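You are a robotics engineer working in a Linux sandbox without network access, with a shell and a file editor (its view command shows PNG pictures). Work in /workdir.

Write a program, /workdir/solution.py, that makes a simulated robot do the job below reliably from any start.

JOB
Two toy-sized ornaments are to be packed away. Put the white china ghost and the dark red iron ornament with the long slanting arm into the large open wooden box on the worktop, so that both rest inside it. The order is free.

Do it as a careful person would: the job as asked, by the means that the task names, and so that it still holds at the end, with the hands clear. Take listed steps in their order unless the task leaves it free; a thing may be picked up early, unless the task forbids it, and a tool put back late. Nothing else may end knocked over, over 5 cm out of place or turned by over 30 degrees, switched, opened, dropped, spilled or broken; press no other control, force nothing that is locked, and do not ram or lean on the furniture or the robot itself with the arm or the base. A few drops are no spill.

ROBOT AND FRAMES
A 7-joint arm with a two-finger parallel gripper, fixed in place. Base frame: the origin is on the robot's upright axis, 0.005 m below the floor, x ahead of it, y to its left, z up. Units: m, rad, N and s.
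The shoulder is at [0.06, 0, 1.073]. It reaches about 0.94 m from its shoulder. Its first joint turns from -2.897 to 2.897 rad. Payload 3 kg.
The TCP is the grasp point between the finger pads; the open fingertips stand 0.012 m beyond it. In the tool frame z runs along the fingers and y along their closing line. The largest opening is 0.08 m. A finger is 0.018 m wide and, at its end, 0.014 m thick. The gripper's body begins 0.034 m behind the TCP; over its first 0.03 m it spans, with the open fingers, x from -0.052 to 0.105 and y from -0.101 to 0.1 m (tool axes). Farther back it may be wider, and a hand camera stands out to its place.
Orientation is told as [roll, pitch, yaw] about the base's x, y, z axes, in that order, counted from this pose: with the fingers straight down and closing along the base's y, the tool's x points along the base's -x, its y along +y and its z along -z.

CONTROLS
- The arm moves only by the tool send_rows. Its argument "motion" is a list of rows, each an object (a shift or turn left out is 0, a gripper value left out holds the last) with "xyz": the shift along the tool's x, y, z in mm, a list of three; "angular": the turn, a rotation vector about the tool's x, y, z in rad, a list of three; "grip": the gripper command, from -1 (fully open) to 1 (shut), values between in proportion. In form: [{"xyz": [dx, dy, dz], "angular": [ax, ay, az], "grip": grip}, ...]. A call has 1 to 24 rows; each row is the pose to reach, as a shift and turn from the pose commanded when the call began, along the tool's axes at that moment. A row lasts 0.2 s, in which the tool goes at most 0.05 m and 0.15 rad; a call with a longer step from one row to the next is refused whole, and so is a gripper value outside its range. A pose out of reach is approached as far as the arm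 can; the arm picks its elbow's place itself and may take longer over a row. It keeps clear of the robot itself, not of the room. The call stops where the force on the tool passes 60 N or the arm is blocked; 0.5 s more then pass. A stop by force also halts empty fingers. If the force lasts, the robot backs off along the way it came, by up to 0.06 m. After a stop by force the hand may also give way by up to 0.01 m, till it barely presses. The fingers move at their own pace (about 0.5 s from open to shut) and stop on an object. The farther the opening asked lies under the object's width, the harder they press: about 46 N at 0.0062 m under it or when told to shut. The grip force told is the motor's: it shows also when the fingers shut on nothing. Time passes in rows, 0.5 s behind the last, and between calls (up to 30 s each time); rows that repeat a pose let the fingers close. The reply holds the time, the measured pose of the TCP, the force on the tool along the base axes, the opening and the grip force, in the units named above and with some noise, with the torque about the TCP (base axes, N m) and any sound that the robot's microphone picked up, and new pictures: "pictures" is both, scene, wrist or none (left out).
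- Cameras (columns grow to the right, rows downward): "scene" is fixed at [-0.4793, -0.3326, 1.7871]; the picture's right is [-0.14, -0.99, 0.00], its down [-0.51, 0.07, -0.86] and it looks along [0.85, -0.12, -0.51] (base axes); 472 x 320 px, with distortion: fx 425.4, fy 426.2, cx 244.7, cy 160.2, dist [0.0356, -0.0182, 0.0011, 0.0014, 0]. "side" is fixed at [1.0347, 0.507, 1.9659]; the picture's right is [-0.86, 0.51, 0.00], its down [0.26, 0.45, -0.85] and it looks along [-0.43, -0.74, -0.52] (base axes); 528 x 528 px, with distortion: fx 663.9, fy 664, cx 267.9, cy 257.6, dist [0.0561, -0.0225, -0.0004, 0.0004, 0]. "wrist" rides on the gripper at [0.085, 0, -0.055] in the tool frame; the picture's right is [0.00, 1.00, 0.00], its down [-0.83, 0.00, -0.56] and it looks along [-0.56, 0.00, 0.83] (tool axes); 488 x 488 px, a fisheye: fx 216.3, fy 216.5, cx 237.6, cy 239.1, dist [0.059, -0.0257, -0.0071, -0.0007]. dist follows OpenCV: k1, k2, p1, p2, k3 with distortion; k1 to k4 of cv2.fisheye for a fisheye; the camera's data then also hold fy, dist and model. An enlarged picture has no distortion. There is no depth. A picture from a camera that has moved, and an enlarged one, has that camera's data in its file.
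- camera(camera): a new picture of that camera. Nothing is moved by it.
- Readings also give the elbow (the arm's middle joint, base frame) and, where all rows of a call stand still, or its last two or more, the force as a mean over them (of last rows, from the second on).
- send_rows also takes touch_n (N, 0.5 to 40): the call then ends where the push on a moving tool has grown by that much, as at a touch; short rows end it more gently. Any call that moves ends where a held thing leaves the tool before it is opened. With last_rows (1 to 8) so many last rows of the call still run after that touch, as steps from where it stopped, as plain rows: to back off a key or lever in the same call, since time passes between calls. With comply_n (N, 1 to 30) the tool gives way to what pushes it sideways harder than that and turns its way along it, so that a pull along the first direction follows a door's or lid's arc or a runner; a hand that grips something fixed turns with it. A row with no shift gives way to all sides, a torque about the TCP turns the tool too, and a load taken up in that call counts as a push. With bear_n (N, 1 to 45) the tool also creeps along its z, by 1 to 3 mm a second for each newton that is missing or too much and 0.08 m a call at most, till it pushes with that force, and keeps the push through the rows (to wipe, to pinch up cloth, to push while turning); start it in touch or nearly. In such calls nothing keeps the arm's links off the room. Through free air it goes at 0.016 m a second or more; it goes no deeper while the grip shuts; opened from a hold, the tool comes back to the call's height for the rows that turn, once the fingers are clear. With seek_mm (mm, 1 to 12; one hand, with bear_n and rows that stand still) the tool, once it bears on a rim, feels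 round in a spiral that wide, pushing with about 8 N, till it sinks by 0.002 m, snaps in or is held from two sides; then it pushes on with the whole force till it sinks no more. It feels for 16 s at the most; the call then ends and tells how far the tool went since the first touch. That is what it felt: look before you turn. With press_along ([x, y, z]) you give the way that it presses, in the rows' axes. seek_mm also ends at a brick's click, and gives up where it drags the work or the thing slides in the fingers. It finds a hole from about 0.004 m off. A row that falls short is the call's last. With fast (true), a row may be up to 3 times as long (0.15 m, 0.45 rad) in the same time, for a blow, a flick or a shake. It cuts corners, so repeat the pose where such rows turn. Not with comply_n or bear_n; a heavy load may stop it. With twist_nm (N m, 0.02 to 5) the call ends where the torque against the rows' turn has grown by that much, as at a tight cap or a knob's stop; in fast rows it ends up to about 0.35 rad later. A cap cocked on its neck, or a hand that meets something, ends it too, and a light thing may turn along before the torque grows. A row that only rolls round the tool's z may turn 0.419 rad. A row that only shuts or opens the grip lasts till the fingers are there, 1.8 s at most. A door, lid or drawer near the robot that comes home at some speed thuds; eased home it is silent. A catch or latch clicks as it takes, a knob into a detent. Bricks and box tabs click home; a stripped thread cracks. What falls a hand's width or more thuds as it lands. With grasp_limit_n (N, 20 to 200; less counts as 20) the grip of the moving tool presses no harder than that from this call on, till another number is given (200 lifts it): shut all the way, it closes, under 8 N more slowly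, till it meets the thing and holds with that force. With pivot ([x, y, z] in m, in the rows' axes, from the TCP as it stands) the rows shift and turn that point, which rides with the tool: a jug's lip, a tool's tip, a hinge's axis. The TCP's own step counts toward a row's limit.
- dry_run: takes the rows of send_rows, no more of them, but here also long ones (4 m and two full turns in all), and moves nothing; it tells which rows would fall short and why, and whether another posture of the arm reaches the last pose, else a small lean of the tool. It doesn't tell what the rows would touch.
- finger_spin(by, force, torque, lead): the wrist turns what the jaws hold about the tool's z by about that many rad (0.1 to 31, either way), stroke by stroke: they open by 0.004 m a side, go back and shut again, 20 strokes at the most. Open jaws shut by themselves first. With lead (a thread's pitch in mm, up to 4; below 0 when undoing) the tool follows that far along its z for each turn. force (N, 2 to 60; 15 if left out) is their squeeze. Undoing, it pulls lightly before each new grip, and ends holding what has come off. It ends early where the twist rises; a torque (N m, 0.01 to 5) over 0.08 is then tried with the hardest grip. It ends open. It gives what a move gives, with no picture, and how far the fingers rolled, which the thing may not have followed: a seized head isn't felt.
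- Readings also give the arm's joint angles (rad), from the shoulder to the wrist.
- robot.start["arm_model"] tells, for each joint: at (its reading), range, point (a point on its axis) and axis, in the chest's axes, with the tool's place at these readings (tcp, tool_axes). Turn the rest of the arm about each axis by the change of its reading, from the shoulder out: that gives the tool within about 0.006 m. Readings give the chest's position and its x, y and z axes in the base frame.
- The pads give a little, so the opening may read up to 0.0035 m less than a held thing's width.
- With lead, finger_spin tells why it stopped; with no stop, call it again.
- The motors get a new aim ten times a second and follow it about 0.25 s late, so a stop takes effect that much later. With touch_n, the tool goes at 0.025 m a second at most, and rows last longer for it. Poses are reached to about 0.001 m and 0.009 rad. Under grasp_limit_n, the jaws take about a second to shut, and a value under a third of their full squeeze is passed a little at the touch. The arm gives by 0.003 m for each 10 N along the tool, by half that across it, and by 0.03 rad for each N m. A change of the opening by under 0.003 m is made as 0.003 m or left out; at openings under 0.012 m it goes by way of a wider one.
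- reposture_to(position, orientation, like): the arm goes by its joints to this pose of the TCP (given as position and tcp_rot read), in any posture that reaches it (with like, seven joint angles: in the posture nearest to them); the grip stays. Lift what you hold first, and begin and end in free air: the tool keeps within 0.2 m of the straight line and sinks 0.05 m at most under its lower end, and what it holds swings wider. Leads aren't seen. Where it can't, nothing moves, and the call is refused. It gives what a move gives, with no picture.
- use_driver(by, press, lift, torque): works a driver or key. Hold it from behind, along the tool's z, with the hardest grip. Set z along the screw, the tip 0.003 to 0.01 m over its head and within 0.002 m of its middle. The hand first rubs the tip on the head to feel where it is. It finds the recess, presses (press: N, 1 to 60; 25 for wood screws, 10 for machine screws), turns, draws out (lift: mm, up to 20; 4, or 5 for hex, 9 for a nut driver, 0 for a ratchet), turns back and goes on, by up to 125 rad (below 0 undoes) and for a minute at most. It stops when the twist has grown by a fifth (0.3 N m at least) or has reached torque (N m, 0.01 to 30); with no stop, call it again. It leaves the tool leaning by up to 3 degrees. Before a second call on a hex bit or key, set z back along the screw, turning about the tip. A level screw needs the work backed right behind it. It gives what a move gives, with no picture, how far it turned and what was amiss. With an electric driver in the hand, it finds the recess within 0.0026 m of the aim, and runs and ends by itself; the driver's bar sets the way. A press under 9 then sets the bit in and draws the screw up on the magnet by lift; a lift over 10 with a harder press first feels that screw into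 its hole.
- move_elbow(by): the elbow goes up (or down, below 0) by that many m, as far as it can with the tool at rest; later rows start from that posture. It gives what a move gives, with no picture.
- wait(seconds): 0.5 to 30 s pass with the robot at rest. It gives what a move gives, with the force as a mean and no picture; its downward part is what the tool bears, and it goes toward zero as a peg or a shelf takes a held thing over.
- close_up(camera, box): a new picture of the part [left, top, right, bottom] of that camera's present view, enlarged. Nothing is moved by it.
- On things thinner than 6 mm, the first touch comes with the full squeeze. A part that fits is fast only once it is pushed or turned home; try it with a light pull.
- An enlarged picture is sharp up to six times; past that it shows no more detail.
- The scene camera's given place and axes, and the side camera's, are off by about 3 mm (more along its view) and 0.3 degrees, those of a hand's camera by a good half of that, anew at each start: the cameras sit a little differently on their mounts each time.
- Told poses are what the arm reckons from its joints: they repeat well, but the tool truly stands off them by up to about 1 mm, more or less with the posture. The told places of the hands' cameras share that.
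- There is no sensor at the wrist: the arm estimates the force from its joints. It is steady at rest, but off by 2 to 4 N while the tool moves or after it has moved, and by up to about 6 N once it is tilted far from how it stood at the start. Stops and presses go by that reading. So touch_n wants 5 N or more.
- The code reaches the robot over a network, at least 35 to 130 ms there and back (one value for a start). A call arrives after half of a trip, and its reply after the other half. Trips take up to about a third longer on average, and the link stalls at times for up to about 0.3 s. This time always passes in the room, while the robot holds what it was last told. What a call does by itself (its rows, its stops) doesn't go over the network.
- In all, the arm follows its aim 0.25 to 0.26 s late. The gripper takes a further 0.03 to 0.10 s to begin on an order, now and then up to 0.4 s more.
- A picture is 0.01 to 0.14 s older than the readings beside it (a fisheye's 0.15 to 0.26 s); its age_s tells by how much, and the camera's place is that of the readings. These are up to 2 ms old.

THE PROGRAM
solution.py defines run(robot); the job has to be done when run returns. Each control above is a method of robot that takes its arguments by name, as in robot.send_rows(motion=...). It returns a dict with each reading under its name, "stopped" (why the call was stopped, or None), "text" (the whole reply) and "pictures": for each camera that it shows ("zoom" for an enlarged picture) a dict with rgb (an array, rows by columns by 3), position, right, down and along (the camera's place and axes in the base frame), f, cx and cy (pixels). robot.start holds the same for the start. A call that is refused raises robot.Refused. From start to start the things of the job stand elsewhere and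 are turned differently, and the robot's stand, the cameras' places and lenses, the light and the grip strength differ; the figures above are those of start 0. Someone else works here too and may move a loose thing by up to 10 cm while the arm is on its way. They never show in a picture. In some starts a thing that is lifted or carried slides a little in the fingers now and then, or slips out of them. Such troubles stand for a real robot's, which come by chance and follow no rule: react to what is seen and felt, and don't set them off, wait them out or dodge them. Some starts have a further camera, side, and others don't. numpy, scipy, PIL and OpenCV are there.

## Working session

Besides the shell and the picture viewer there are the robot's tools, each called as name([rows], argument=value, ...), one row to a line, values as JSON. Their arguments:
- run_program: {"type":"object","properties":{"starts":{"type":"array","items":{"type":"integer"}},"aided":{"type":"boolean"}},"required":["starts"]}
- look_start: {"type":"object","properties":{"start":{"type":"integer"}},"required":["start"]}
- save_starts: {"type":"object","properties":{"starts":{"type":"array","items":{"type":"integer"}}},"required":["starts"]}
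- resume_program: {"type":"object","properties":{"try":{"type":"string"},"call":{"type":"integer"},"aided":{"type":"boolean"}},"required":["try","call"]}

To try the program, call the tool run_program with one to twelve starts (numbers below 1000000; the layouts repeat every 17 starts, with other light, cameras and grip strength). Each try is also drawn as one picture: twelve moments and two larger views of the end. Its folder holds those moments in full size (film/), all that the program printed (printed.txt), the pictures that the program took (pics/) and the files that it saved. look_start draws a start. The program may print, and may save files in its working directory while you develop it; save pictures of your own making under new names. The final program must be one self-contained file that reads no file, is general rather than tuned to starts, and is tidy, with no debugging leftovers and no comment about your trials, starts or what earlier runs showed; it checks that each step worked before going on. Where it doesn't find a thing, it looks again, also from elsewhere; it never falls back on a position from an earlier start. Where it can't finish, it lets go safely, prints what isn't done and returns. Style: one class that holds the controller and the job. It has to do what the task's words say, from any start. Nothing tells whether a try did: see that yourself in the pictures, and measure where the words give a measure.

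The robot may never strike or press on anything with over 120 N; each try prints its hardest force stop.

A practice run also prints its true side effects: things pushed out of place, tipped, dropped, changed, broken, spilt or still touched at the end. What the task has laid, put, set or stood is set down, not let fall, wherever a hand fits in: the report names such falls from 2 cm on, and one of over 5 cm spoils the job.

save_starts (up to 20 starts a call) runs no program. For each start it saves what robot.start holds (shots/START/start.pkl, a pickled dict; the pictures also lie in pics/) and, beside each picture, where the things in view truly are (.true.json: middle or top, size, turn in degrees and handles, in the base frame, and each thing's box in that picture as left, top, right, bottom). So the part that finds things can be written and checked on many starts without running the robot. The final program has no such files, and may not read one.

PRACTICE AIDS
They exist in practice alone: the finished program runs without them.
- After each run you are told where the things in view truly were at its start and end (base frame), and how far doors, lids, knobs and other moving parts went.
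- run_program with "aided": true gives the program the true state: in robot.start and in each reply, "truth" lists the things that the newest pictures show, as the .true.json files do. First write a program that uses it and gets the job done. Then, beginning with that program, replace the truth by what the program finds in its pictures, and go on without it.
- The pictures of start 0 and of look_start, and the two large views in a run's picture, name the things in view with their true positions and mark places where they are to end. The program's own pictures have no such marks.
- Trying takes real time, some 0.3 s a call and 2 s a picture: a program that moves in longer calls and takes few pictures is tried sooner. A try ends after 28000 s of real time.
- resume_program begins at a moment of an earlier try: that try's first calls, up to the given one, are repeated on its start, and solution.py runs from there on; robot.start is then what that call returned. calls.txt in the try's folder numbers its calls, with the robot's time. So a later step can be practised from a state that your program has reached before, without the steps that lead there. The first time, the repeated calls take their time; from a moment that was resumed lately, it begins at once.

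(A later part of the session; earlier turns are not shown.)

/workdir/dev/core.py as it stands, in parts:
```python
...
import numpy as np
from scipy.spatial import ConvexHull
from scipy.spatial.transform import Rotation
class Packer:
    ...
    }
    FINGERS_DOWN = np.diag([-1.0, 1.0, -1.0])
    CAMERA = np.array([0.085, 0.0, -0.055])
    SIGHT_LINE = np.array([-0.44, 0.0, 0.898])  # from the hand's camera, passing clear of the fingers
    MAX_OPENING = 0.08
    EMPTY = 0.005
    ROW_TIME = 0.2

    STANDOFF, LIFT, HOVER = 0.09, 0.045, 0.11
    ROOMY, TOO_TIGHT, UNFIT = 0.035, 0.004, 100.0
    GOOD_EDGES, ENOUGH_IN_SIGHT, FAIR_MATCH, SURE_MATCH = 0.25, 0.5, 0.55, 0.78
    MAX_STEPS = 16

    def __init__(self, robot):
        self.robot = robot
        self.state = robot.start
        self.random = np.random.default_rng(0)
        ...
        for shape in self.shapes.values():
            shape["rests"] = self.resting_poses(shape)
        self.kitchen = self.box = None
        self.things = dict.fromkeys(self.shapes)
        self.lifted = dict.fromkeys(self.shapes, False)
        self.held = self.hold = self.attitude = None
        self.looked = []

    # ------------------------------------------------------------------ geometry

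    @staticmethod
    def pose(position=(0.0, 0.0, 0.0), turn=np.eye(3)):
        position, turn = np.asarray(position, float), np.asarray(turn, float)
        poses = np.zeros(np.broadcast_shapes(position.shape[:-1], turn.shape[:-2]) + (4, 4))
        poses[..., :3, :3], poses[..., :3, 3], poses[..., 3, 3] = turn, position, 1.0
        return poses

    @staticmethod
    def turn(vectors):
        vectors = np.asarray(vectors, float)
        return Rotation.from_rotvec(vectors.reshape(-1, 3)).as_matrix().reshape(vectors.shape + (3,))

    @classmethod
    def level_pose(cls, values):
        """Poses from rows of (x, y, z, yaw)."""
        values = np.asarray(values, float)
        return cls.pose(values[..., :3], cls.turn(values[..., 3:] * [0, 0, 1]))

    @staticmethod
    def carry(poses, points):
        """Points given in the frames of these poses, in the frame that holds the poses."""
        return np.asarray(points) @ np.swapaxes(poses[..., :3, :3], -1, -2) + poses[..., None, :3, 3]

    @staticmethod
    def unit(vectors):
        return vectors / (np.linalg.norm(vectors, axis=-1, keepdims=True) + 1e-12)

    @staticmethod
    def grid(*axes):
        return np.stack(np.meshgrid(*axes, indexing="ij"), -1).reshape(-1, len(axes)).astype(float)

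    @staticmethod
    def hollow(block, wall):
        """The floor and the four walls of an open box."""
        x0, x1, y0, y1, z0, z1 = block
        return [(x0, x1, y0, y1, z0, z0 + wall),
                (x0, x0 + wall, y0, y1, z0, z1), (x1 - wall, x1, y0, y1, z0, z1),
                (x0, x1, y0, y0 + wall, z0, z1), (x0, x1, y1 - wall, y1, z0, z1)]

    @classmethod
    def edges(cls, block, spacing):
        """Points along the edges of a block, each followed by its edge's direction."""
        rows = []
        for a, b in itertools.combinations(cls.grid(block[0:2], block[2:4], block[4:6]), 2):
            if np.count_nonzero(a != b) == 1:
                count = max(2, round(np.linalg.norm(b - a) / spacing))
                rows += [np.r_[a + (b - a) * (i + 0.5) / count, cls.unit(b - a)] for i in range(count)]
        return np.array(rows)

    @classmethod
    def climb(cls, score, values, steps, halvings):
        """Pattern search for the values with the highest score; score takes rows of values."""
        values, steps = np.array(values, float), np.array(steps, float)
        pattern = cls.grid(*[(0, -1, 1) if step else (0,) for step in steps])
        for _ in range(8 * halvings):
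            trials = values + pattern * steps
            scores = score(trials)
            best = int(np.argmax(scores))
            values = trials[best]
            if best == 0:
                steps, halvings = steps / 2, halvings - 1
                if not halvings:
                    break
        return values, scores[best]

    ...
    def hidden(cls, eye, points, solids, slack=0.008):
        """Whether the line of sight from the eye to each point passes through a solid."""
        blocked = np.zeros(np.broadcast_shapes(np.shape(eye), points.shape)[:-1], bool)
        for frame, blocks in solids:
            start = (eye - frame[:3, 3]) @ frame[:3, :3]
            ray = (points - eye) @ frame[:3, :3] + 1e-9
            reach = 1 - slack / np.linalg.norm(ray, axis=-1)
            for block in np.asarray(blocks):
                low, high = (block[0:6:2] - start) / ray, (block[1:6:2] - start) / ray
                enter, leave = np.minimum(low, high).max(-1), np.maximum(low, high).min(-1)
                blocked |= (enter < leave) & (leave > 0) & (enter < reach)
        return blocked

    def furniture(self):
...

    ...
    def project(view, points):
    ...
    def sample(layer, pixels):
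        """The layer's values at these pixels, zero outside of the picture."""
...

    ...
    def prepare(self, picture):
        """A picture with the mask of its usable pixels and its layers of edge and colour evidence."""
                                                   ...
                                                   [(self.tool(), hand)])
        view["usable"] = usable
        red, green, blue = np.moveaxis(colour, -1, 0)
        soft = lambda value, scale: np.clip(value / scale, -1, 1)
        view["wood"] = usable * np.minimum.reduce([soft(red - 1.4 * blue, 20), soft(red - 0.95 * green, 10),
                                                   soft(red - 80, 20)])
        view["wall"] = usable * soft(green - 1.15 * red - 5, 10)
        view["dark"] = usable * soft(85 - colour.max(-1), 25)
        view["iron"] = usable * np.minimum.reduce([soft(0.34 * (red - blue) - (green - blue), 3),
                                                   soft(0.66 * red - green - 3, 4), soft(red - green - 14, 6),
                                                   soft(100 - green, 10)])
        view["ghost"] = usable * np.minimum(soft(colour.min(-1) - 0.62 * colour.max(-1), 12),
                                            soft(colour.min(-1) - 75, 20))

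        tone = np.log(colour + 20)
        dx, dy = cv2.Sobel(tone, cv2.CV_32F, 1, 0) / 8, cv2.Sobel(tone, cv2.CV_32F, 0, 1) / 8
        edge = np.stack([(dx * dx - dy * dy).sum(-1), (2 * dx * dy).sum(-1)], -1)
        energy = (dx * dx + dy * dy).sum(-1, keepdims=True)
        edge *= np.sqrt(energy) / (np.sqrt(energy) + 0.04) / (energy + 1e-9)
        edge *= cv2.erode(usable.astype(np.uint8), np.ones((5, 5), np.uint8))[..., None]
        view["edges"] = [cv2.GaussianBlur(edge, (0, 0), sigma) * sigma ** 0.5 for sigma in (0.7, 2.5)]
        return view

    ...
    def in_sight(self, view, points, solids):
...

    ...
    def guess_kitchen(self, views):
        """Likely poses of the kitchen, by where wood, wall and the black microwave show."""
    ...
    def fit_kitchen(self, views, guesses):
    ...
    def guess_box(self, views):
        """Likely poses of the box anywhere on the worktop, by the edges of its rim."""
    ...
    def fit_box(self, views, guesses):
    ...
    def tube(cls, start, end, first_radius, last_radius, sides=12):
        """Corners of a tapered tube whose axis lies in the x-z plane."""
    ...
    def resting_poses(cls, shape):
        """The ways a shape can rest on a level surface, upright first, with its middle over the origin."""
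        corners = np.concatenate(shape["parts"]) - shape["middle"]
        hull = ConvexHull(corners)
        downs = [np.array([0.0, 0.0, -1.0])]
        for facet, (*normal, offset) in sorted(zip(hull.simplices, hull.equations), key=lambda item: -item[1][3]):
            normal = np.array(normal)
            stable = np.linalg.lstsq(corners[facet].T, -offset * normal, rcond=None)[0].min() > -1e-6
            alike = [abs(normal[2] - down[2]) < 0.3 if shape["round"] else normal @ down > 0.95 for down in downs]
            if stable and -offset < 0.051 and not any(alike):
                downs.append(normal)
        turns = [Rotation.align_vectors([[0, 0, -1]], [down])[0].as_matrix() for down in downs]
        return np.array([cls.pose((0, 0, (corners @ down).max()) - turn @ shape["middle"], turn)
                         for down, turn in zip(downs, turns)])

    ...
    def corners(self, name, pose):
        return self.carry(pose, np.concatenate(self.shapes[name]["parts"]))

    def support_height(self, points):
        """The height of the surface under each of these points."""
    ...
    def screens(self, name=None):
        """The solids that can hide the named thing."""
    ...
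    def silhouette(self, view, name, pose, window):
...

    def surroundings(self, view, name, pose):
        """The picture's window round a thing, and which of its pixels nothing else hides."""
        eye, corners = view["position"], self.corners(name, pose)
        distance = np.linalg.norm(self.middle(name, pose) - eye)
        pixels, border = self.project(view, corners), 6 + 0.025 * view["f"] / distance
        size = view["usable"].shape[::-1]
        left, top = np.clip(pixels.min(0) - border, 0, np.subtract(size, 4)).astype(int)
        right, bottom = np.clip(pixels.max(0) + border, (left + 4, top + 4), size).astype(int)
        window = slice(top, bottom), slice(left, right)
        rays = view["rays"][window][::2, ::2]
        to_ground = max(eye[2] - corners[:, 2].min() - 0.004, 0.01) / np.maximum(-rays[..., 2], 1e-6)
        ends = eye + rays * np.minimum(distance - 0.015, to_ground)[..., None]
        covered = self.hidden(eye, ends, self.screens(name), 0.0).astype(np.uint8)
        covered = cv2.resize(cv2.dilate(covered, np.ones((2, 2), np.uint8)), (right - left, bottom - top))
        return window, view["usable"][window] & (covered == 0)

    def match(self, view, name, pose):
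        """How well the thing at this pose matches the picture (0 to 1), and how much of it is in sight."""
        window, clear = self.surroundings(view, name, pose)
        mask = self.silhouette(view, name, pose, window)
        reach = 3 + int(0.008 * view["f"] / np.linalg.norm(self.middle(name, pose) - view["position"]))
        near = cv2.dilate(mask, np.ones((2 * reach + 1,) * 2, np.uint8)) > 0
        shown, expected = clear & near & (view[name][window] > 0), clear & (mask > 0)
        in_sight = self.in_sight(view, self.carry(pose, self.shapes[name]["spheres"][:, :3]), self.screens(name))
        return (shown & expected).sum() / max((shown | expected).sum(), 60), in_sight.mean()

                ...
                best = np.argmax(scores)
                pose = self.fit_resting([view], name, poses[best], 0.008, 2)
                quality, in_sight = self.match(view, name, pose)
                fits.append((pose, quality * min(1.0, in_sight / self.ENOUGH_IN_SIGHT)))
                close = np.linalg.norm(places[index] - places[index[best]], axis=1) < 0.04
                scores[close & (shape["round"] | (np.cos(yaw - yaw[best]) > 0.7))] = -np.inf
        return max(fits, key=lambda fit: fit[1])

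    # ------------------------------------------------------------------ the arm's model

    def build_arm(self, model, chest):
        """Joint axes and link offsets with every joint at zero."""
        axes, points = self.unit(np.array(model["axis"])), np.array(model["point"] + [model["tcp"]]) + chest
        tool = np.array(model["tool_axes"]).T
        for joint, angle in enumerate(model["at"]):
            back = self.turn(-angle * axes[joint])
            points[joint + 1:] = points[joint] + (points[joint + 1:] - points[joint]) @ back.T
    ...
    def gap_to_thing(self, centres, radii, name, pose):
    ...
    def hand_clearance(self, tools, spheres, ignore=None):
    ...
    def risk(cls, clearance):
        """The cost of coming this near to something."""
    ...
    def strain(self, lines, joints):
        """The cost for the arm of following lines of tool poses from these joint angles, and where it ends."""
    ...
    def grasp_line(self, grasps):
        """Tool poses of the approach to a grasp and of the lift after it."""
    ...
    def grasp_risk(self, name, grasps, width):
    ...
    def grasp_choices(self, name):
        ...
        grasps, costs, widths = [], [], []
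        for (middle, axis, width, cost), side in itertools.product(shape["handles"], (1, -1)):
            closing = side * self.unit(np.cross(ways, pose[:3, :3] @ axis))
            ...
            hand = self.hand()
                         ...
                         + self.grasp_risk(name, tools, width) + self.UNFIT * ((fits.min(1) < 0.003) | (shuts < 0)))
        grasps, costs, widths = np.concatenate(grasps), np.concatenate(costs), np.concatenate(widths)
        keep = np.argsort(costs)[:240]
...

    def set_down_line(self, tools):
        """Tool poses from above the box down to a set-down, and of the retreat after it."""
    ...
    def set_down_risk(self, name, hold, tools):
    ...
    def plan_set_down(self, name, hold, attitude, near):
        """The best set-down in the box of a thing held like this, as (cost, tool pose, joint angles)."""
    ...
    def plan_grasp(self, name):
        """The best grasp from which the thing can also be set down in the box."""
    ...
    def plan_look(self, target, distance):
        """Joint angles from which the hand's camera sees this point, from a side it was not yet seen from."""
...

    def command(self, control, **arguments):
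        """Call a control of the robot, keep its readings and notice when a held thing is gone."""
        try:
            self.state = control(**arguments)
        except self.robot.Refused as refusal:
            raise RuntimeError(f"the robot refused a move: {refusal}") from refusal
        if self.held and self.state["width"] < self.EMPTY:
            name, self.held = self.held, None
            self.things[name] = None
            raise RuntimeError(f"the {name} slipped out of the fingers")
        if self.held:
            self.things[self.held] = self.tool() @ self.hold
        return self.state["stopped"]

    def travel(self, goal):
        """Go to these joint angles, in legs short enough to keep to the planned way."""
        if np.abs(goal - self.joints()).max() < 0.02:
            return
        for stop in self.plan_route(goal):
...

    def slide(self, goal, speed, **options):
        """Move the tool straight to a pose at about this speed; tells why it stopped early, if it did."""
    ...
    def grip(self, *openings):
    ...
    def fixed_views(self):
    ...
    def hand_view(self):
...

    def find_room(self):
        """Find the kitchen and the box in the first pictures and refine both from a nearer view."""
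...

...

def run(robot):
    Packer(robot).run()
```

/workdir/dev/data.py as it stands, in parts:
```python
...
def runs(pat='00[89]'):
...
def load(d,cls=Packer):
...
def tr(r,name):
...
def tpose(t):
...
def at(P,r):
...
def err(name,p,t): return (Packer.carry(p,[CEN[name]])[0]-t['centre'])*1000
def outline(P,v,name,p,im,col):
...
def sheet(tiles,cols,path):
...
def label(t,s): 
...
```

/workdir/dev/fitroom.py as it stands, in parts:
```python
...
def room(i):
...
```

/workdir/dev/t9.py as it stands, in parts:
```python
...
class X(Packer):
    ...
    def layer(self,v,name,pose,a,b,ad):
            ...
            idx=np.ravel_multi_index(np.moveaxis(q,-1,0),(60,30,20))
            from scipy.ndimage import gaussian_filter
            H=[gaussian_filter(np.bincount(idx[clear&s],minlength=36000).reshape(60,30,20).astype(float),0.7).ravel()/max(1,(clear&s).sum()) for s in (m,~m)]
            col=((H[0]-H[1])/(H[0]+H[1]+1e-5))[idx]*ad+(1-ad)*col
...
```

```bash
cd /workdir/dev; cp core.py core_v1.py; python3 - <<'EOF'
s=open('core.py').read()
def sub(a,b):
    global s
    assert s.count(a)==1,(s.count(a),a)
    s=s.replace(a,b)
def between(a,b,new):
    global s
    i=s.index(a); j=s.index(b,i); s=s[:i]+new+s[j:]

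sub("from scipy.spatial import ConvexHull","from scipy.ndimage import gaussian_filter\nfrom scipy.spatial import ConvexHull")
between('    STANDOFF, LIFT, HOVER','    # ------------------------------------------------------------------ geometry','''    STANDOFF, BITE, LIFT, HOVER = 0.09, 0.003, 0.045, 0.11
    ROOMY, TOO_TIGHT, UNFIT = 0.035, 0.004, 100.0
    GOOD_EDGES, ENOUGH_IN_SIGHT, FAIR_MATCH, SURE_MATCH = 0.25, 0.6, 0.6, 0.8
    NEAR, FAR = 0.3, 0.65  # within these distances the hand's camera tells a thing's height, and its kind
    SHADES = (60, 30, 20)  # histogram bins of redness, blueness and lightness
    MAX_STEPS = 24

    def __init__(self, robot):
        self.robot = robot
        self.state = robot.start
        self.random = np.random.default_rng(0)
        self.build_arm(robot.start["arm_model"], robot.start["chest position"])
        self.shapes = {"iron": self.iron_shape(), "ghost": self.ghost_shape()}
        for shape in self.shapes.values():
            shape["corners"] = np.concatenate(shape["parts"])
            shape["rests"] = self.resting_poses(shape)
        self.kitchen = self.box = None
        self.things = dict.fromkeys(self.shapes)  # each thing's last known pose
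        self.sightings = {}                       # for the things whose pose is certain, the view that showed it
        self.setbacks = dict.fromkeys(self.shapes, 0)
        self.held = self.hold = self.origin = None
        self.looked = []

''')
sub('''        pattern = cls.grid(*[(0, -1, 1) if step else (0,) for step in steps])
''','''        pattern = cls.grid(*[(0, -1, 1) if step else (0,) for step in steps])
        if np.count_nonzero(steps) > 4:
            pattern = pattern[np.count_nonzero(pattern, axis=1) <= 2]
''')
between('        view["iron"] = usable','        tone = np.log(colour + 20)','''        redness, blueness = np.log((red + 6) / (green + 6)), np.log((blue + 6) / (green + 6))
        light = np.log(colour.max(-1) + 6)
        view["iron"] = usable * np.minimum(soft(redness - np.minimum(0.6, 0.22 - 0.8 * blueness), 0.15),
                                           soft(light - 3.1, 0.4))
        view["ghost"] = usable * np.minimum.reduce([soft(0.55 + blueness - redness, 0.15), soft(redness + 0.2, 0.08),
                                                    soft(0.35 - redness, 0.08), soft(light - 4.1, 0.4)])
        bins = 20 * (redness + 1), 10 * (blueness + 2), 5 * (light - 2)
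        view["shades"] = np.ravel_multi_index([axis.astype(int) for axis in bins], self.SHADES, mode="clip")

''')
between('    @classmethod\n    def iron_shape','    @classmethod\n    def resting_poses','''    @classmethod
    def iron_shape(cls):
        """Plate, post, slanting arm and ring.

        A handle is (middle, axis, width, cost, limit): the fingers close across the axis, and their closing
        line may have a part of at most 1 along the limit vector, so that no fingertip meets the post or plate.
        """
        tail, tip = np.array([-0.049, 0, 0.0825]), np.array([0.111, 0, 0.0935])
        arm = [(tail + (tip - tail) * t, 0.0148 - 0.005 * t) for t in np.linspace(0, 1, 9)]
        ring = [np.array([-0.055 + 0.035 * np.cos(a), 0, 0.0565 + 0.04 * np.sin(a)])
                for a in np.linspace(0, 2 * np.pi, 13)]
        parts = [cls.grid((-0.049, 0, 0.049), (-0.035, 0, 0.035), (0, 0.007)),
                 cls.tube((0, 0, 0.005), (0, 0, 0.072), 0.011, 0.011)]
        parts += [cls.tube(a, b, ra, rb) for (a, ra), (b, rb) in zip(arm[:-1:2], arm[2::2])]
        parts += [cls.tube(a, b, 0.004, 0.004, 6) for a, b in zip(ring, ring[1:])]
        spheres = np.r_[[(*point, radius) for point, radius in arm], [(*point, 0.006) for point in ring[4:11]],
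                        cls.grid(0, 0, (0.02, 0.04, 0.06), 0.012),
                        cls.grid((-0.044, 0, 0.044), (-0.03, 0, 0.03), 0.005, 0.007)]
        axis = cls.unit(tip - tail)
        handles = [((0.006, 0, 0.086), axis, 0.027, 0.0, (0, 0, 7)),
                   ((0.022, 0, 0.0874), axis, 0.026, 0.7, (0, 0, 0)),
                   ((0.036, 0, 0.0884), axis, 0.025, 3.0, (0, 0, 0)),
                   ((-0.022, 0, 0.0844), axis, 0.028, 3.0, (0, 0, 1.5)),
                   ((-0.009, 0, 0.048), (0, 0, 1), 0.04, 1.0, (0, 4, 0))]
        return dict(parts=parts, spheres=spheres, handles=handles, middle=np.array([0.005, 0, 0.05]),
                    radius=0.125, round=False)

    @classmethod
    def ghost_shape(cls):
        """A round head on a flaring skirt, with handles like the iron's."""
        profile = [(0, 0.036), (0.04, 0.033), (0.07, 0.0265), (0.088, 0.0215), (0.11, 0.0207),
                   (0.122, 0.015), (0.13, 0.004)]
        parts = [cls.tube((0, 0, a), (0, 0, b), ra, rb, 20) for (a, ra), (b, rb) in zip(profile, profile[1:])]
        hem = cls.tube((0, 0, 0.01), (0, 0, 0.02), 0.026, 0.026, 6)[:6]
        spheres = np.r_[[(0, 0, 0.033, 0.034), (0, 0, 0.06, 0.028), (0, 0, 0.085, 0.023), (0, 0, 0.109, 0.021)],
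                        np.c_[hem, np.full(6, 0.01)]]
        handles = [((0, 0, height), (0, 0, 1), width, cost, (0, 0, 0))
                   for height, width, cost in ((0.105, 0.042, 0.8), (0.098, 0.042, 0), (0.09, 0.043, 0),
                                               (0.065, 0.055, 1.0))]
        return dict(parts=parts, spheres=spheres, handles=handles, middle=np.array([0, 0, 0.05]),
                    radius=0.09, round=True)

''')
sub('corners = np.concatenate(shape["parts"]) - shape["middle"]','corners = shape["corners"] - shape["middle"]')
sub('return self.carry(pose, np.concatenate(self.shapes[name]["parts"]))','return self.carry(pose, self.shapes[name]["corners"])')
between('    def match(self, view','    # ------------------------------------------------------------------ the arm\'s model','''    def evidence(self, view, name, pose):
        """Like surroundings, and with a layer that tells each pixel's likeness to the thing (-1 to 1).

        It leans mostly on the colours found inside and outside of the outline, so the light does not matter.
        """
        window, clear = self.surroundings(view, name, pose)
        inside, shades = self.silhouette(view, name, pose, window) > 0, view["shades"][window]
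        own, other = (gaussian_filter(np.bincount(part, minlength=np.prod(self.SHADES)).reshape(self.SHADES)
                                      / max(len(part), 1), 0.7).ravel()[shades]
                      for part in (shades[clear & inside], shades[clear & ~inside]))
        layer = 0.7 * (own - other) / (own + other + 1e-5) + 0.3 * view[name][window]
        return window, clear, (clear * layer).astype(np.float32)

    def distance(self, view, name, pose):
        return np.linalg.norm(self.middle(name, pose) - view["position"])

    def shows(self, view, name, pose):
        """Whether the view would show enough of a thing at this pose."""
        points = self.carry(pose, self.shapes[name]["spheres"][:, :3])
        return (self.distance(view, name, pose) < self.FAR
                and self.in_sight(view, points, self.screens(name)).mean() >= self.ENOUGH_IN_SIGHT)

    def match(self, view, name, pose):
        """How well a patch of the thing's colour fills its outline at this pose and ends there (0 to 1)."""
        window, clear, layer = self.evidence(view, name, pose)
        mask = self.silhouette(view, name, pose, window)
        reach = 2 + int(0.008 * view["f"] / self.distance(view, name, pose))
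        inside = clear & (mask > 0)
        rim = clear & (cv2.dilate(mask, np.ones((2 * reach + 1,) * 2, np.uint8)) > mask)
        if min(inside.sum(), rim.sum()) < 80 or not self.shows(view, name, pose):
            return 0.0
        return min(np.mean(layer[inside] > 0) - np.mean(layer[rim] > 0), 2 * np.mean(view[name][window][inside] > 0))

    def fit_thing(self, views, name, pose, step, lift=False, tilt=False):
        """Refine a thing's place and heading, and if so told also its height and its tilt."""
        layers = []
        for view in views:
            window, _, layer = self.evidence(view, name, pose)
            layers.append((view, window, self.distance(view, name, pose) ** 2 * layer))
        middle = self.middle(name, pose)
        ray = self.unit((middle - views[-1]["position"] + 1e-6) * (1, 1, lift))
        across = self.unit(np.cross(ray, (0, 0, 1)))
        shifts = np.array([2 * ray, across, np.cross(ray, across)])
        spin = not (self.shapes[name]["round"] and pose[2, 2] > 0.99)

        def moved(values):
            return self.pose(middle + values[..., :3] @ shifts, self.turn(values[..., 3:])) @ self.pose(-middle) @ pose

        def score(trials):
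            return np.array([sum(np.vdot(layer, self.silhouette(view, name, trial, window))
                                 for view, window, layer in layers) for trial in moved(trials)])

        steps = step * np.array([1, 1, lift, 20 * tilt, 20 * tilt, 12 * spin])
        return moved(self.climb(score, np.zeros(6), steps, 3)[0])

    def follow(self, view, name, pose):
        """Refine a thing's pose in a new view; gives it with its match."""
        near = self.distance(view, name, pose) < self.NEAR
        for step in (0.005, 0.002):
            pose = self.fit_thing([view], name, pose, step, near)
        return pose, self.match(view, name, pose)

    def settle(self, name, pose):
        """This pose raised or lowered onto the surface under it."""
        drop = self.support_height(self.middle(name, pose)[None])[0] - self.corners(name, pose)[:, 2].min()
        return self.pose((0, 0, drop)) @ pose

    def search(self, view, name):
        """Likely resting poses of the thing on the worktop, on the microwave or in the box, with their matches."""
        shape = self.shapes[name]
        places = self.carry(self.kitchen, self.grid(np.arange(-0.15, 0.46, 0.012), np.arange(-0.56, 1.2, 0.012), 0))
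        places[:, 2] = self.support_height(places)
        places = places[np.linalg.norm(places - view["position"], axis=1) < self.FAR]
        places = places[self.in_sight(view, places + (0, 0, 0.055), self.screens(name))]
        middles = places + (0, 0, 0.04)
        rays = self.unit(middles - view["position"])
        across = self.unit(np.cross(rays, (0.01, 0, 1)))
        angles = np.linspace(0, 2 * np.pi, 12, endpoint=False)[:, None, None]
        halo = middles + shape["radius"] * (np.cos(angles) * across + np.sin(angles) * np.cross(rays, across))
        colour = np.maximum(view[name], 0).astype(np.float32)
        around = self.sample(colour, self.project(view, halo)).mean(0)
        promise = self.sample(cv2.GaussianBlur(colour, (0, 0), 4), self.project(view, middles)) - around
        keep = np.argsort(-promise)[:min(300, np.sum(promise > 0.15))]
        index, yaw = self.grid(keep, np.radians(np.arange(0, 360, 12))).T
        index, fits = index.astype(int), []
        for rest in shape["rests"] if len(keep) else ():
            poses = self.level_pose(np.c_[places[index], yaw]) @ rest
            scores = self.sample(colour, self.project(view, self.carry(poses, shape["spheres"][:, :3]))).mean(-1)
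            scores -= around[index]
            for _ in range(4):
                best = np.argmax(scores)
                if scores[best] < 0.25:
                    break
                pose = self.fit_thing([view], name, poses[best], 0.008)
                if abs(self.settle(name, pose)[2, 3] - pose[2, 3]) < 0.02:
                    fits.append((pose, self.match(view, name, pose)))
                close = np.linalg.norm(places[index] - places[index[best]], axis=1) < 0.05
                scores[close & ((shape["round"] and rest[2, 2] > 0.99) | (np.cos(yaw - yaw[best]) > 0.5))] = -np.inf
        return sorted(fits, key=lambda fit: -fit[1])

    def locate(self, view, name):
        """The thing's best pose in this view with its match: near its last one, or elsewhere, or leaning."""
        last, fits = self.things[name], [(None, 0.0)]
        if last is not None and self.shows(view, name, last):
            fits.append(self.follow(view, name, last))
        if fits[-1][1] < self.SURE_MATCH:
            fits += [self.follow(view, name, pose) for pose, _ in self.search(view, name)[:3]]
        fits.sort(key=lambda fit: -fit[1])
        if 0.3 < fits[0][1] < self.SURE_MATCH:
            for pose, quality in fits[:3]:
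                if quality > 0.3 and self.distance(view, name, pose) < self.NEAR + 0.1:
                    for step in (0.008, 0.005, 0.002):
                        pose = self.fit_thing([view], name, pose, step, True, True)
                    fits.append((pose, self.match(view, name, pose) - 0.08))
        return max(fits, key=lambda fit: fit[1])

''')
sub('''    def surroundings(self, view, name, pose):
        """The picture's window round a thing, and which of its pixels nothing else hides."""
        eye, corners = view["position"], self.corners(name, pose)
        distance = np.linalg.norm(self.middle(name, pose) - eye)
''','''    def surroundings(self, view, name, pose):
        """The picture's window round a thing, and which of its pixels nothing else hides."""
        eye, corners, distance = view["position"], self.corners(name, pose), self.distance(view, name, pose)
''')
sub('''        for frame, blocks in solids:
            local = np.moveaxis''','''        if self.things["ghost"] is None:
            solids.append((self.kitchen, [(*self.MICROWAVE[:5], self.MICROWAVE[5] + 0.14)]))
        for frame, blocks in solids:
            local = np.moveaxis''')
between('        for (middle, axis, width, cost), side','        grasps, costs, widths = np.concatenate','''        for (middle, axis, width, cost, limit), side in itertools.product(shape["handles"], (1, -1)):
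            middle, closing = self.carry(pose, [middle])[0], side * self.unit(np.cross(ways, pose[:3, :3] @ axis))
            tools = self.pose(middle + self.BITE * ways, np.stack([np.cross(closing, ways), closing, ways], -1))
            hand, jaws = self.hand(), self.hand(width + 0.012)[:6]
            fits = self.gap_to_thing(self.carry(self.grasp_line(tools)[:, :4], hand[:, :3]), hand[:, 3], name, pose)
            shuts = self.gap_to_thing(self.carry(tools, jaws[:, :3]), jaws[:, 3], name, pose)
            fouls = (fits.min(1) < 0.003) | (shuts < 0) | (np.abs(closing @ pose[:3, :3] @ limit) > 1)
            lever = np.linalg.norm((middle - self.middle(name, pose))[:2])
            variety = self.random.uniform(0, 0.5 * self.setbacks[name], len(tools))
            grasps.append(tools)
            widths.append(np.full(len(tools), width))
            costs.append(cost + 40 * lever + 1.5 * lean ** 2 + 2 * closing[:, 2] ** 2 + variety
                         + self.grasp_risk(name, tools, width) + self.UNFIT * fouls)
''')
between('    def command(self, control','    def travel(self','''    def command(self, control, **arguments):
        """Call a control of the robot, keep its readings and notice when a held thing is gone."""
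        try:
            self.state = control(**arguments)
        except self.robot.Refused as refusal:
            raise RuntimeError(f"the robot refused a move: {refusal}") from refusal
        name = self.held
        if name:
            self.things[name] = self.tool() @ self.hold
            if not self.gripping():
                self.held, self.things[name] = None, self.settle(name, self.things[name])
                raise RuntimeError(f"the {name} slipped out of the fingers")
        return self.state["stopped"]

    def gripping(self):
        return self.state["width"] > self.EMPTY and self.state["grasp_force"] > 5

''')
between('    def find_room(self)','def run(robot):','''    def find_kitchen(self):
        """Find the kitchen, if need be with the hand raised and turned; gives the views that showed it."""
        views = [self.prepare(picture) for picture in self.robot.start["pictures"].values()]
        for twist in (0.5, -1.0, None):
            self.kitchen, support = self.fit_kitchen(views, self.guess_kitchen(views))
            if support >= self.GOOD_EDGES:
                return views
            if twist:
                self.slide(self.pose((0, 0, 0.03)) @ self.tool() @ self.level_pose((0, 0, 0, twist)), 0.02, touch_n=10)
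                views = [self.hand_view()] + self.fixed_views()
        raise RuntimeError("the worktop was not found")

    def find_room(self):
        """Find the kitchen and the box, and refine both from nearer by."""
        views = self.find_kitchen()
        self.box = self.fit_box(views, self.guess_box(views))[0]
        for along in (0.2, 0.5, 0.3, 0.7):
            self.travel(self.plan_look(self.carry(self.kitchen, [(0.1, along, 0.08)])[0], 0.45))
            view = self.hand_view()
            self.kitchen = self.fit_kitchen(views + [view] * 2, [self.kitchen])[0]
            self.box[2, 3] = self.kitchen[2, 3]
            if self.update_box(view):
                return self.update_things(view)
        raise RuntimeError("the box was not found")

    def update_box(self, view):
        """Follow the box in a hand view, or search for it with all cameras; whether it was seen."""
        rim = self.carry(self.box, self.grid((-0.21, 0, 0.21), (-0.15, 0, 0.15), self.BOX[5]))
        if self.in_sight(view, rim, [(self.kitchen, self.furniture())]).sum() < 6:
            return False
        pose, support = self.fit_box([view], [self.box])
        if support < self.GOOD_EDGES or self.shift(pose, self.box) > 0.012:
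            views = [view] + self.fixed_views()
            pose, support = self.fit_box(views, [self.box] + self.guess_box(views))
        if support >= self.GOOD_EDGES:
            self.box = pose
        return support >= self.GOOD_EDGES

    def update_things(self, view):
        """Locate each thing that is in view or missing; one that has not moved is fitted to two views."""
        for name, last in self.things.items():
            if name == self.held or (name in self.sightings and not self.shows(view, name, last)):
                continue
            earlier = self.sightings.pop(name, None)
            pose, quality = self.locate(view, name)
            if quality < self.FAIR_MATCH:
                continue
            if earlier and self.shift(pose, last) < 0.04 and self.distance(view, name, pose) < self.NEAR:
                leaning = np.abs(self.shapes[name]["rests"][:, 2, 2] - pose[2, 2]).min() > 1e-6
                both = self.fit_thing([earlier, view], name, pose, 0.003, True, leaning)
                if self.match(view, name, both) > quality - 0.05:
                    pose = both
            self.things[name], self.sightings[name] = pose, view

    def look(self):
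        view = self.hand_view()
        self.update_box(view)
        self.update_things(view)

    def find(self, name):
        """Look at one place after another until the thing is seen, beginning where it was last."""
        places = list(self.carry(self.kitchen, [(0.11, -0.12, 0.36), (0.05, 0.2, 0.05), (0.3, 0.15, 0.05),
                                                (-0.09, -0.25, 0.05), (0.3, 0.6, 0.05), (0.0, 0.75, 0.05)]))
        places.insert(2, self.box[:3, 3] + (0, 0, 0.1))
        if name == "iron":
            places.append(places.pop(0))
        if self.things[name] is not None:
            places = [self.middle(name, self.things[name]) + (0, 0, 0.03)] * 2 + places
        for place in places:
            if name in self.sightings:
                return
            try:
                self.travel(self.plan_look(place, 0.32))
                self.look()
            except RuntimeError as trouble:
                print(trouble)
        if name not in self.sightings:
            raise RuntimeError(f"the {name} was not found")

    # ------------------------------------------------------------------ the job

    @staticmethod
    def shift(first, second):
        """How far two poses are apart, a turn counting at 0.1 m from the axis."""
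        turn = Rotation.from_matrix(first[:3, :3] @ second[:3, :3].T).magnitude()
        return np.linalg.norm(first[:3, 3] - second[:3, 3]) + 0.1 * turn

    def inside(self, name):
        """Whether the thing was seen resting on the box's floor, all of it within the walls."""
        if name not in self.sightings:
            return False
        x, y, z = self.carry(np.linalg.inv(self.box), self.corners(name, self.things[name])).T
        return np.abs(x).max() < self.BOX[1] and np.abs(y).max() < self.BOX[3] and z.min() < self.BOX_WALL + 0.015

    def seen_grasp(self, name, hold, planned, tolerance):
        """Look, and give the tool pose that takes the thing this way where it is now."""
        self.look()
        if name not in self.sightings:
            raise RuntimeError(f"the {name} is no longer where it was")
        grasp = self.things[name] @ np.linalg.inv(hold)
        if self.shift(grasp, planned) > tolerance:
            raise RuntimeError(f"the {name} is not where the hand expected it")
        return grasp

    def pick(self, name):
        """Close in on the thing in two steps, looking before each, then grip it and lift it."""
        grasp, width, joints = self.plan_grasp(name)
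        hold = np.linalg.inv(grasp) @ self.things[name]
        self.travel(joints)
        for back, tolerance in ((self.STANDOFF / 2, 0.03), (0.0, 0.015)):
            grasp = self.seen_grasp(name, hold, grasp, tolerance)
            line = self.grasp_line(grasp[None])
            if self.grasp_risk(name, grasp[None], width) + self.strain(line, self.joints()[None])[0] >= self.UNFIT:
                raise RuntimeError(f"the {name} needs another grasp")
            if self.slide(grasp @ self.pose((0, 0, -back)), 0.025, touch_n=8):
                raise RuntimeError(f"the hand touched something on its way to the {name}")
        self.seen_grasp(name, hold, grasp, 0.02)
        del self.sightings[name]
        self.grip(width + 0.016, width + 0.008, width)
        self.grip(0.0, 0.0)
        if abs(self.state["width"] - width) > 0.012 or not self.gripping():
            raise RuntimeError(f"the fingers did not close on the {name} as they should")
        self.held, self.hold, self.origin = name, hold, self.things[name]
        if self.slide(self.pose((0, 0, self.LIFT)) @ self.tool(), 0.05):
            raise RuntimeError(f"the {name} could not be lifted")
        self.origin_joints = self.joints()

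    def put(self, name):
        """Carry the held thing over a free place in the box, check that place and set it down there."""
        cost, planned, joints = self.plan_set_down(name, self.hold, self.origin[:3, :3], self.joints())
        if cost >= self.UNFIT:
            raise RuntimeError(f"no clear place for the {name} in the box")
        place = np.linalg.inv(self.box) @ planned
        self.travel(joints)
        self.look()
        aim = self.box @ place
        line = self.set_down_line(aim[None])
        cost = self.set_down_risk(name, self.hold, aim[None]) + self.strain(line, self.joints()[None])[0]
        if self.shift(aim, planned) > 0.04 or cost[0] >= self.UNFIT:
            raise RuntimeError(f"the place for the {name} has changed")
        if self.shift(line[0, 0], self.tool()) > 0.01:
            self.slide(line[0, 0], 0.06)
        self.set_down(aim)

    def set_down(self, aim):
        """Lower the held thing to about this tool pose, till it is felt to rest, and let go of it."""
        name, above = self.held, self.tool()
        if not self.slide(self.pose((0, 0, 0.025)) @ aim, 0.025, touch_n=10):
            for _ in range(3):
                height = self.tool()[2, 3]
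                self.slide(self.pose((0, 0, -0.02)) @ aim, 0.01, touch_n=5)
                if self.tool()[2, 3] < aim[2, 3] + 0.012 or self.tool()[2, 3] > height - 0.003:
                    break
        if self.tool()[2, 3] > aim[2, 3] + 0.035:
            self.slide(above, 0.05)
            raise RuntimeError(f"the {name} met something on its way down")
        self.held, width = None, self.state["width"]
        self.grip(width + 0.004, width + 0.012)
        self.grip(self.MAX_OPENING)
        self.slide(self.tool() @ self.pose((0, 0, -self.STANDOFF)), 0.06)

    def put_back(self):
        """Set the held thing down where it was taken from."""
        self.travel(self.origin_joints)
        self.set_down(self.origin @ np.linalg.inv(self.hold))

    def free_hand(self):
        """After a setback: open the empty hand, and draw it back where it is near something and has room."""
        if self.state["width"] < self.MAX_OPENING - 0.005:
            self.grip(self.MAX_OPENING)
        tool = self.tool()
        ways = np.array([tool @ self.pose((0, 0, -0.08)), self.pose((0, 0, 0.06)) @ tool, tool])
        gaps = self.hand_clearance(ways, self.hand())
        costs = self.strain(ways[:, None], np.tile(self.joints(), (3, 1)))[0] + self.risk(gaps) + (0, 3, 3)
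        if gaps[2] < self.ROOMY and np.argmin(costs) < 2:
            self.slide(ways[np.argmin(costs)], 0.025, touch_n=15)

    def confirm(self):
        """Look into the box with the hand well clear; whether both things are seen resting in it."""
        self.travel(self.plan_look(self.box[:3, 3] + (0, 0, 0.1), 0.32))
        self.look()
        return all(map(self.inside, self.things))

    def pack(self, name):
        """Bring one thing into the box, from wherever the job stands."""
        if not self.held:
            self.find(name)
            if self.inside(name):
                return
            self.pick(name)
        self.put(name)
        self.look()

    def recover(self, name, last_chance):
        """Count a setback, and get the hand ready for another attempt or for the end."""
        self.setbacks[name] += 1
        self.sightings.pop(name, None)
        try:
            if self.held and (last_chance or self.setbacks[name] % 3 == 0):
                self.put_back()
            if not self.held:
                self.free_hand()
        except RuntimeError as trouble:
            print(trouble)

    def run(self):
        try:
            self.find_room()
        except RuntimeError as trouble:
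            print(f"Not done: {trouble}, so nothing was packed.")
            return
        for step in range(self.MAX_STEPS, 0, -1):
            left = [name for name in self.things if not self.inside(name)]
            name = self.held or min(left or self.things, key=lambda name: self.setbacks[name] // 3)
            try:
                if left:
                    self.pack(name)
                elif self.confirm():
                    print("Both ornaments rest in the box.")
                    return
            except RuntimeError as trouble:
                print(f"Setback: {trouble}.")
                self.recover(name, step <= 2)
        print("Not seen in the box at the end:", ", ".join(name for name in self.things if not self.inside(name)))


''')
sub("self.held = self.hold = self.origin = None","self.held = self.hold = self.origin = self.origin_joints = None")
open('core.py','w').write(s)
EOF
cat > t11.py <<'EOF'
# search from scratch on every recorded view
from data import *
name=sys.argv[1]; out=[]
for d in runs(sys.argv[2] if len(sys.argv)>2 else '00[89]'):
    P,start,rec=load(d)
    for k,r in enumerate(rec[:22]):
        if r['held']==name: continue
        v=at(P,r); P.things[name]=None; t=tr(r,name); t0=time.time()
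        p,q=P.locate(v,name); dt=time.time()-t0
        vis=bool(t) and (t['tilt']>0 or P.shows(v,name,tpose(t)))
        e=np.linalg.norm(err(name,p,t)) if t and p is not None else -1
        dist=np.linalg.norm(t['centre']-np.array(r['pic']['position'])) if t else -1
        tl=np.degrees(np.arccos(min(1,p[2,2]))) if p is not None else -1
        out.append((d[-12:],k,vis,q,e,dist,tl,t['tilt'] if t else -1,dt,p))
pickle.dump(out,open(f'o_{name}.pkl','wb'))
good=[o for o in out if o[2] and 0<=o[4]<15 and abs(o[6]-o[7])<5]
print(name,'good',len(good),'q',np.percentile([o[3] for o in good],[0,5,25,50,100]),'time',np.mean([o[8] for o in out]))
for o in out:
    if (o[2] and not(0<=o[4]<15 and abs(o[6]-o[7])<5 and o[3]>0.7)) or (not o[2] and o[3]>0.45): print(*o[:3],'q %.2f e %.0f d %.2f tilt %.0f/%.0f'%o[3:8])
EOF
export OMP_NUM_THREADS=1 OPENBLAS_NUM_THREADS=1; (python3 t11.py ghost > g.txt 2>&1 &  python3 t11.py iron > i.txt 2>&1; wait; cat g.txt i.txt)
```

```text
ghost good 66 q [0.806 0.867 0.922 0.939 0.96 ] time 0.8123327209835961
s/008_start0 3 False q 0.71 e 498 d 0.31 tilt 0/0
s/008_start0 6 False q 0.75 e 653 d 0.50 tilt 102/0
s/008_start0 7 False q 0.73 e 698 d 0.47 tilt 100/0
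s/008_start1 0 False q 0.63 e 123 d 0.67 tilt 100/0
s/008_start1 1 False q 0.74 e 425 d 0.32 tilt 100/0
s/008_start1 3 False q 0.55 e 401 d 0.32 tilt 0/0
s/008_start1 4 False q 0.60 e 425 d 0.34 tilt 100/0
s/008_start1 6 False q 0.53 e 337 d 0.51 tilt 0/0
s/008_start1 8 False q 0.77 e 377 d 0.55 tilt 100/0
s/008_start2 0 False q 0.62 e 465 d 0.22 tilt 100/0
s/008_start2 1 False q 0.74 e 301 d 0.33 tilt 28/0
s/008_start2 3 False q 0.73 e 408 d 0.53 tilt 67/0
s/008_start2 4 False q 0.78 e 551 d 0.55 tilt 100/0
s/008_start3 0 True q 0.96 e 22 d 0.42 tilt 0/0
s/008_start3 2 False q 0.69 e 424 d 0.42 tilt 100/0
s/008_start3 3 False q 0.78 e 403 d 0.33 tilt 100/0
s/008_start3 5 False q 0.79 e 399 d 0.43 tilt 52/0
s/008_start4 1 False q 0.51 e 403 d 0.38 tilt 0/0
s/008_start4 2 False q 0.73 e 460 d 0.42 tilt 0/0
s/008_start4 3 False q 0.60 e 585 d 0.65 tilt 139/0
s/008_start4 4 False q 0.59 e 613 d 0.66 tilt 100/0
s/008_start5 0 False q 0.76 e 64 d 0.57 tilt 100/0
s/008_start5 1 False q 0.81 e 459 d 0.34 tilt 100/0
s/008_start5 4 False q 0.47 e 775 d 0.61 tilt 130/0
s/008_start5 10 True q 0.78 e 45 d 0.21 tilt 0/0
s/009_start6 0 False q 0.52 e 131 d 0.63 tilt 100/0
s/009_start6 1 False q 0.62 e 419 d 0.32 tilt 100/0
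s/009_start7 0 False q 0.96 e 34 d 0.56 tilt 100/0
s/009_start7 2 False q 0.76 e 456 d 0.46 tilt 89/0
s/009_start7 9 True q 0.78 e 226 d 0.11 tilt 14/0
s/009_start8 0 False q 0.76 e 96 d 0.31 tilt 100/0
s/009_start8 1 False q 0.76 e 548 d 0.28 tilt 100/0
s/009_start8 2 False q 0.79 e 379 d 0.33 tilt 25/0
s/009_start8 3 False q 0.57 e 1082 d 0.70 tilt 100/0
s/009_start8 4 False q 0.57 e 413 d 0.72 tilt 0/0
s/009_start9 0 False q 0.61 e 706 d 0.55 tilt 100/0
s/009_start9 1 False q 0.78 e 367 d 0.27 tilt 0/0
s/009_start9 3 False q 0.70 e 694 d 0.59 tilt 101/0
s/009_start9 4 False q 0.68 e 701 d 0.59 tilt 98/0
/009_start10 0 False q 0.57 e 446 d 0.18 tilt 100/0
/009_start10 1 False q 0.64 e 435 d 0.39 tilt 100/0
/009_start10 2 False q 0.63 e 428 d 0.40 tilt 89/0
/009_start10 3 False q 0.77 e 513 d 0.40 tilt 100/0
/009_start10 4 False q 0.50 e 487 d 0.42 tilt 100/0
/009_start10 6 False q 0.58 e 522 d 0.41 tilt 100/0
/009_start10 7 False q 0.76 e 475 d 0.42 tilt 100/0
/009_start10 9 False q 0.61 e 454 d 0.52 tilt 81/0
/009_start11 0 False q 0.49 e 100 d 0.53 tilt 100/0
/009_start11 1 False q 0.64 e 434 d 0.28 tilt 100/0
/009_start11 2 False q 0.69 e 386 d 0.31 tilt 0/0
/009_start11 3 False q 0.65 e 451 d 0.47 tilt 100/0
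/009_start11 4 False q 0.78 e 447 d 0.47 tilt 100/0
/009_start12 0 False q 0.76 e 759 d 0.59 tilt 100/0
/009_start12 3 False q 0.68 e 660 d 0.60 tilt 100/0
/009_start13 0 False q 0.92 e 72 d 0.55 tilt 100/0
/009_start13 1 False q 0.57 e 393 d 0.37 tilt 100/0
/009_start13 2 False q 0.69 e 368 d 0.33 tilt 0/0
/009_start13 3 False q 0.63 e 391 d 0.35 tilt 100/0
/009_start13 4 False q 0.47 e 450 d 0.70 tilt 100/0
/009_start13 5 False q 0.71 e 741 d 0.74 tilt 92/0
/009_start13 6 False q 0.57 e 442 d 0.34 tilt 100/0
/009_start13 7 False q 0.64 e 347 d 0.34 tilt 100/0
/009_start13 11 False q 0.60 e 433 d 0.29 tilt 100/0
/009_start13 12 False q 0.68 e 406 d 0.36 tilt 0/0
/009_start13 14 False q 0.69 e 405 d 0.36 tilt 0/0
/009_start13 15 False q 0.48 e 500 d 0.42 tilt 100/0
/009_start13 16 False q 0.79 e 407 d 0.37 tilt 0/0
/009_start13 18 False q 0.72 e 410 d 0.38 tilt 0/0
/009_start13 19 False q 0.69 e 494 d 0.44 tilt 100/0
/009_start13 20 False q 0.62 e 415 d 0.38 tilt 0/0
/009_start13 21 False q 0.80 e 499 d 0.45 tilt 100/0
/009_start14 0 False q 0.68 e 170 d 0.44 tilt 0/0
/009_start14 1 False q 0.77 e 361 d 0.34 tilt 89/0
/009_start14 2 False q 0.92 e 481 d 0.36 tilt 100/0
/009_start14 4 False q 0.65 e 966 d 0.53 tilt 100/0
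/009_start14 5 False q 0.47 e 874 d 0.50 tilt 0/0
/009_start15 0 False q 0.89 e 52 d 0.55 tilt 100/0
/009_start16 0 False q 0.47 e 503 d 0.14 tilt 100/0
/009_start16 1 False q 0.53 e 386 d 0.40 tilt 104/0
/009_start16 2 False q 0.77 e 428 d 0.45 tilt 0/0
iron good 118 q [0.656 0.888 0.937 0.952 0.983] time 0.9619947492767492
s/008_start0 2 True q 0.90 e 49 d 0.11 tilt 0/0
s/008_start0 5 True q 0.92 e 49 d 0.11 tilt 0/0
s/008_start2 0 False q 0.97 e 2 d 0.49 tilt 0/0
s/008_start2 2 True q 0.50 e 36 d 0.13 tilt 0/0
s/008_start3 8 False q 0.47 e 23 d 0.57 tilt 0/0
s/008_start5 0 True q 0.69 e 31 d 0.54 tilt 0/0
s/009_start8 9 True q 0.66 e 11 d 0.27 tilt 0/0
/009_start13 5 True q 0.52 e 67 d 0.56 tilt 106/0
/009_start13 10 True q 0.93 e 40 d 0.12 tilt 0/0
/009_start14 8 True q 0.62 e 24 d 0.27 tilt 0/0
/009_start15 9 False q 0.57 e 22 d 0.24 tilt 15/0
/009_start16 2 True q 0.83 e 106 d 0.11 tilt 0/0
```

```bash
cd /workdir/dev; export OMP_NUM_THREADS=1 OPENBLAS_NUM_THREADS=1; cat > t12.py <<'EOF'
from data import *
name=sys.argv[1]; thr=float(sys.argv[2])
out=pickle.load(open(f'o_{name}.pkl','rb')); tiles=[]; cur=None
for o in out:
    good=o[2] and 0<=o[4]<15 and abs(o[6]-o[7])<5 and o[3]>0.7
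    if good or o[9] is None or (o[3]<thr and not o[2]): continue
    d=[x for x in runs('*') if x.endswith(o[0])][0]
    if d!=cur: P,start,rec=load(d); cur=d
    v=at(P,rec[o[1]]); im=v['rgb'].copy(); outline(P,v,name,o[9],im,(255,0,255))
    px=P.project(v,P.corners(name,o[9])); c=(px.min(0)+px.max(0))/2; h=np.ptp(px,axis=0).max()/2*2+10; size=220
    M=np.array([[size/2/h,0,size/2-c[0]*size/2/h],[0,size/2/h,size/2-c[1]*size/2/h]])
    tiles.append(label(cv2.warpAffine(im,M,(size,size),flags=cv2.INTER_CUBIC),f"{o[0].split('start')[1]}:{o[1]} q{o[3]:.2f} d{P.distance(v,name,o[9]):.2f}"))
sheet(tiles[:49],7,'/workdir/viz/a.png')
EOF
python3 t12.py ghost 0.68
```

```text
(no output)
```

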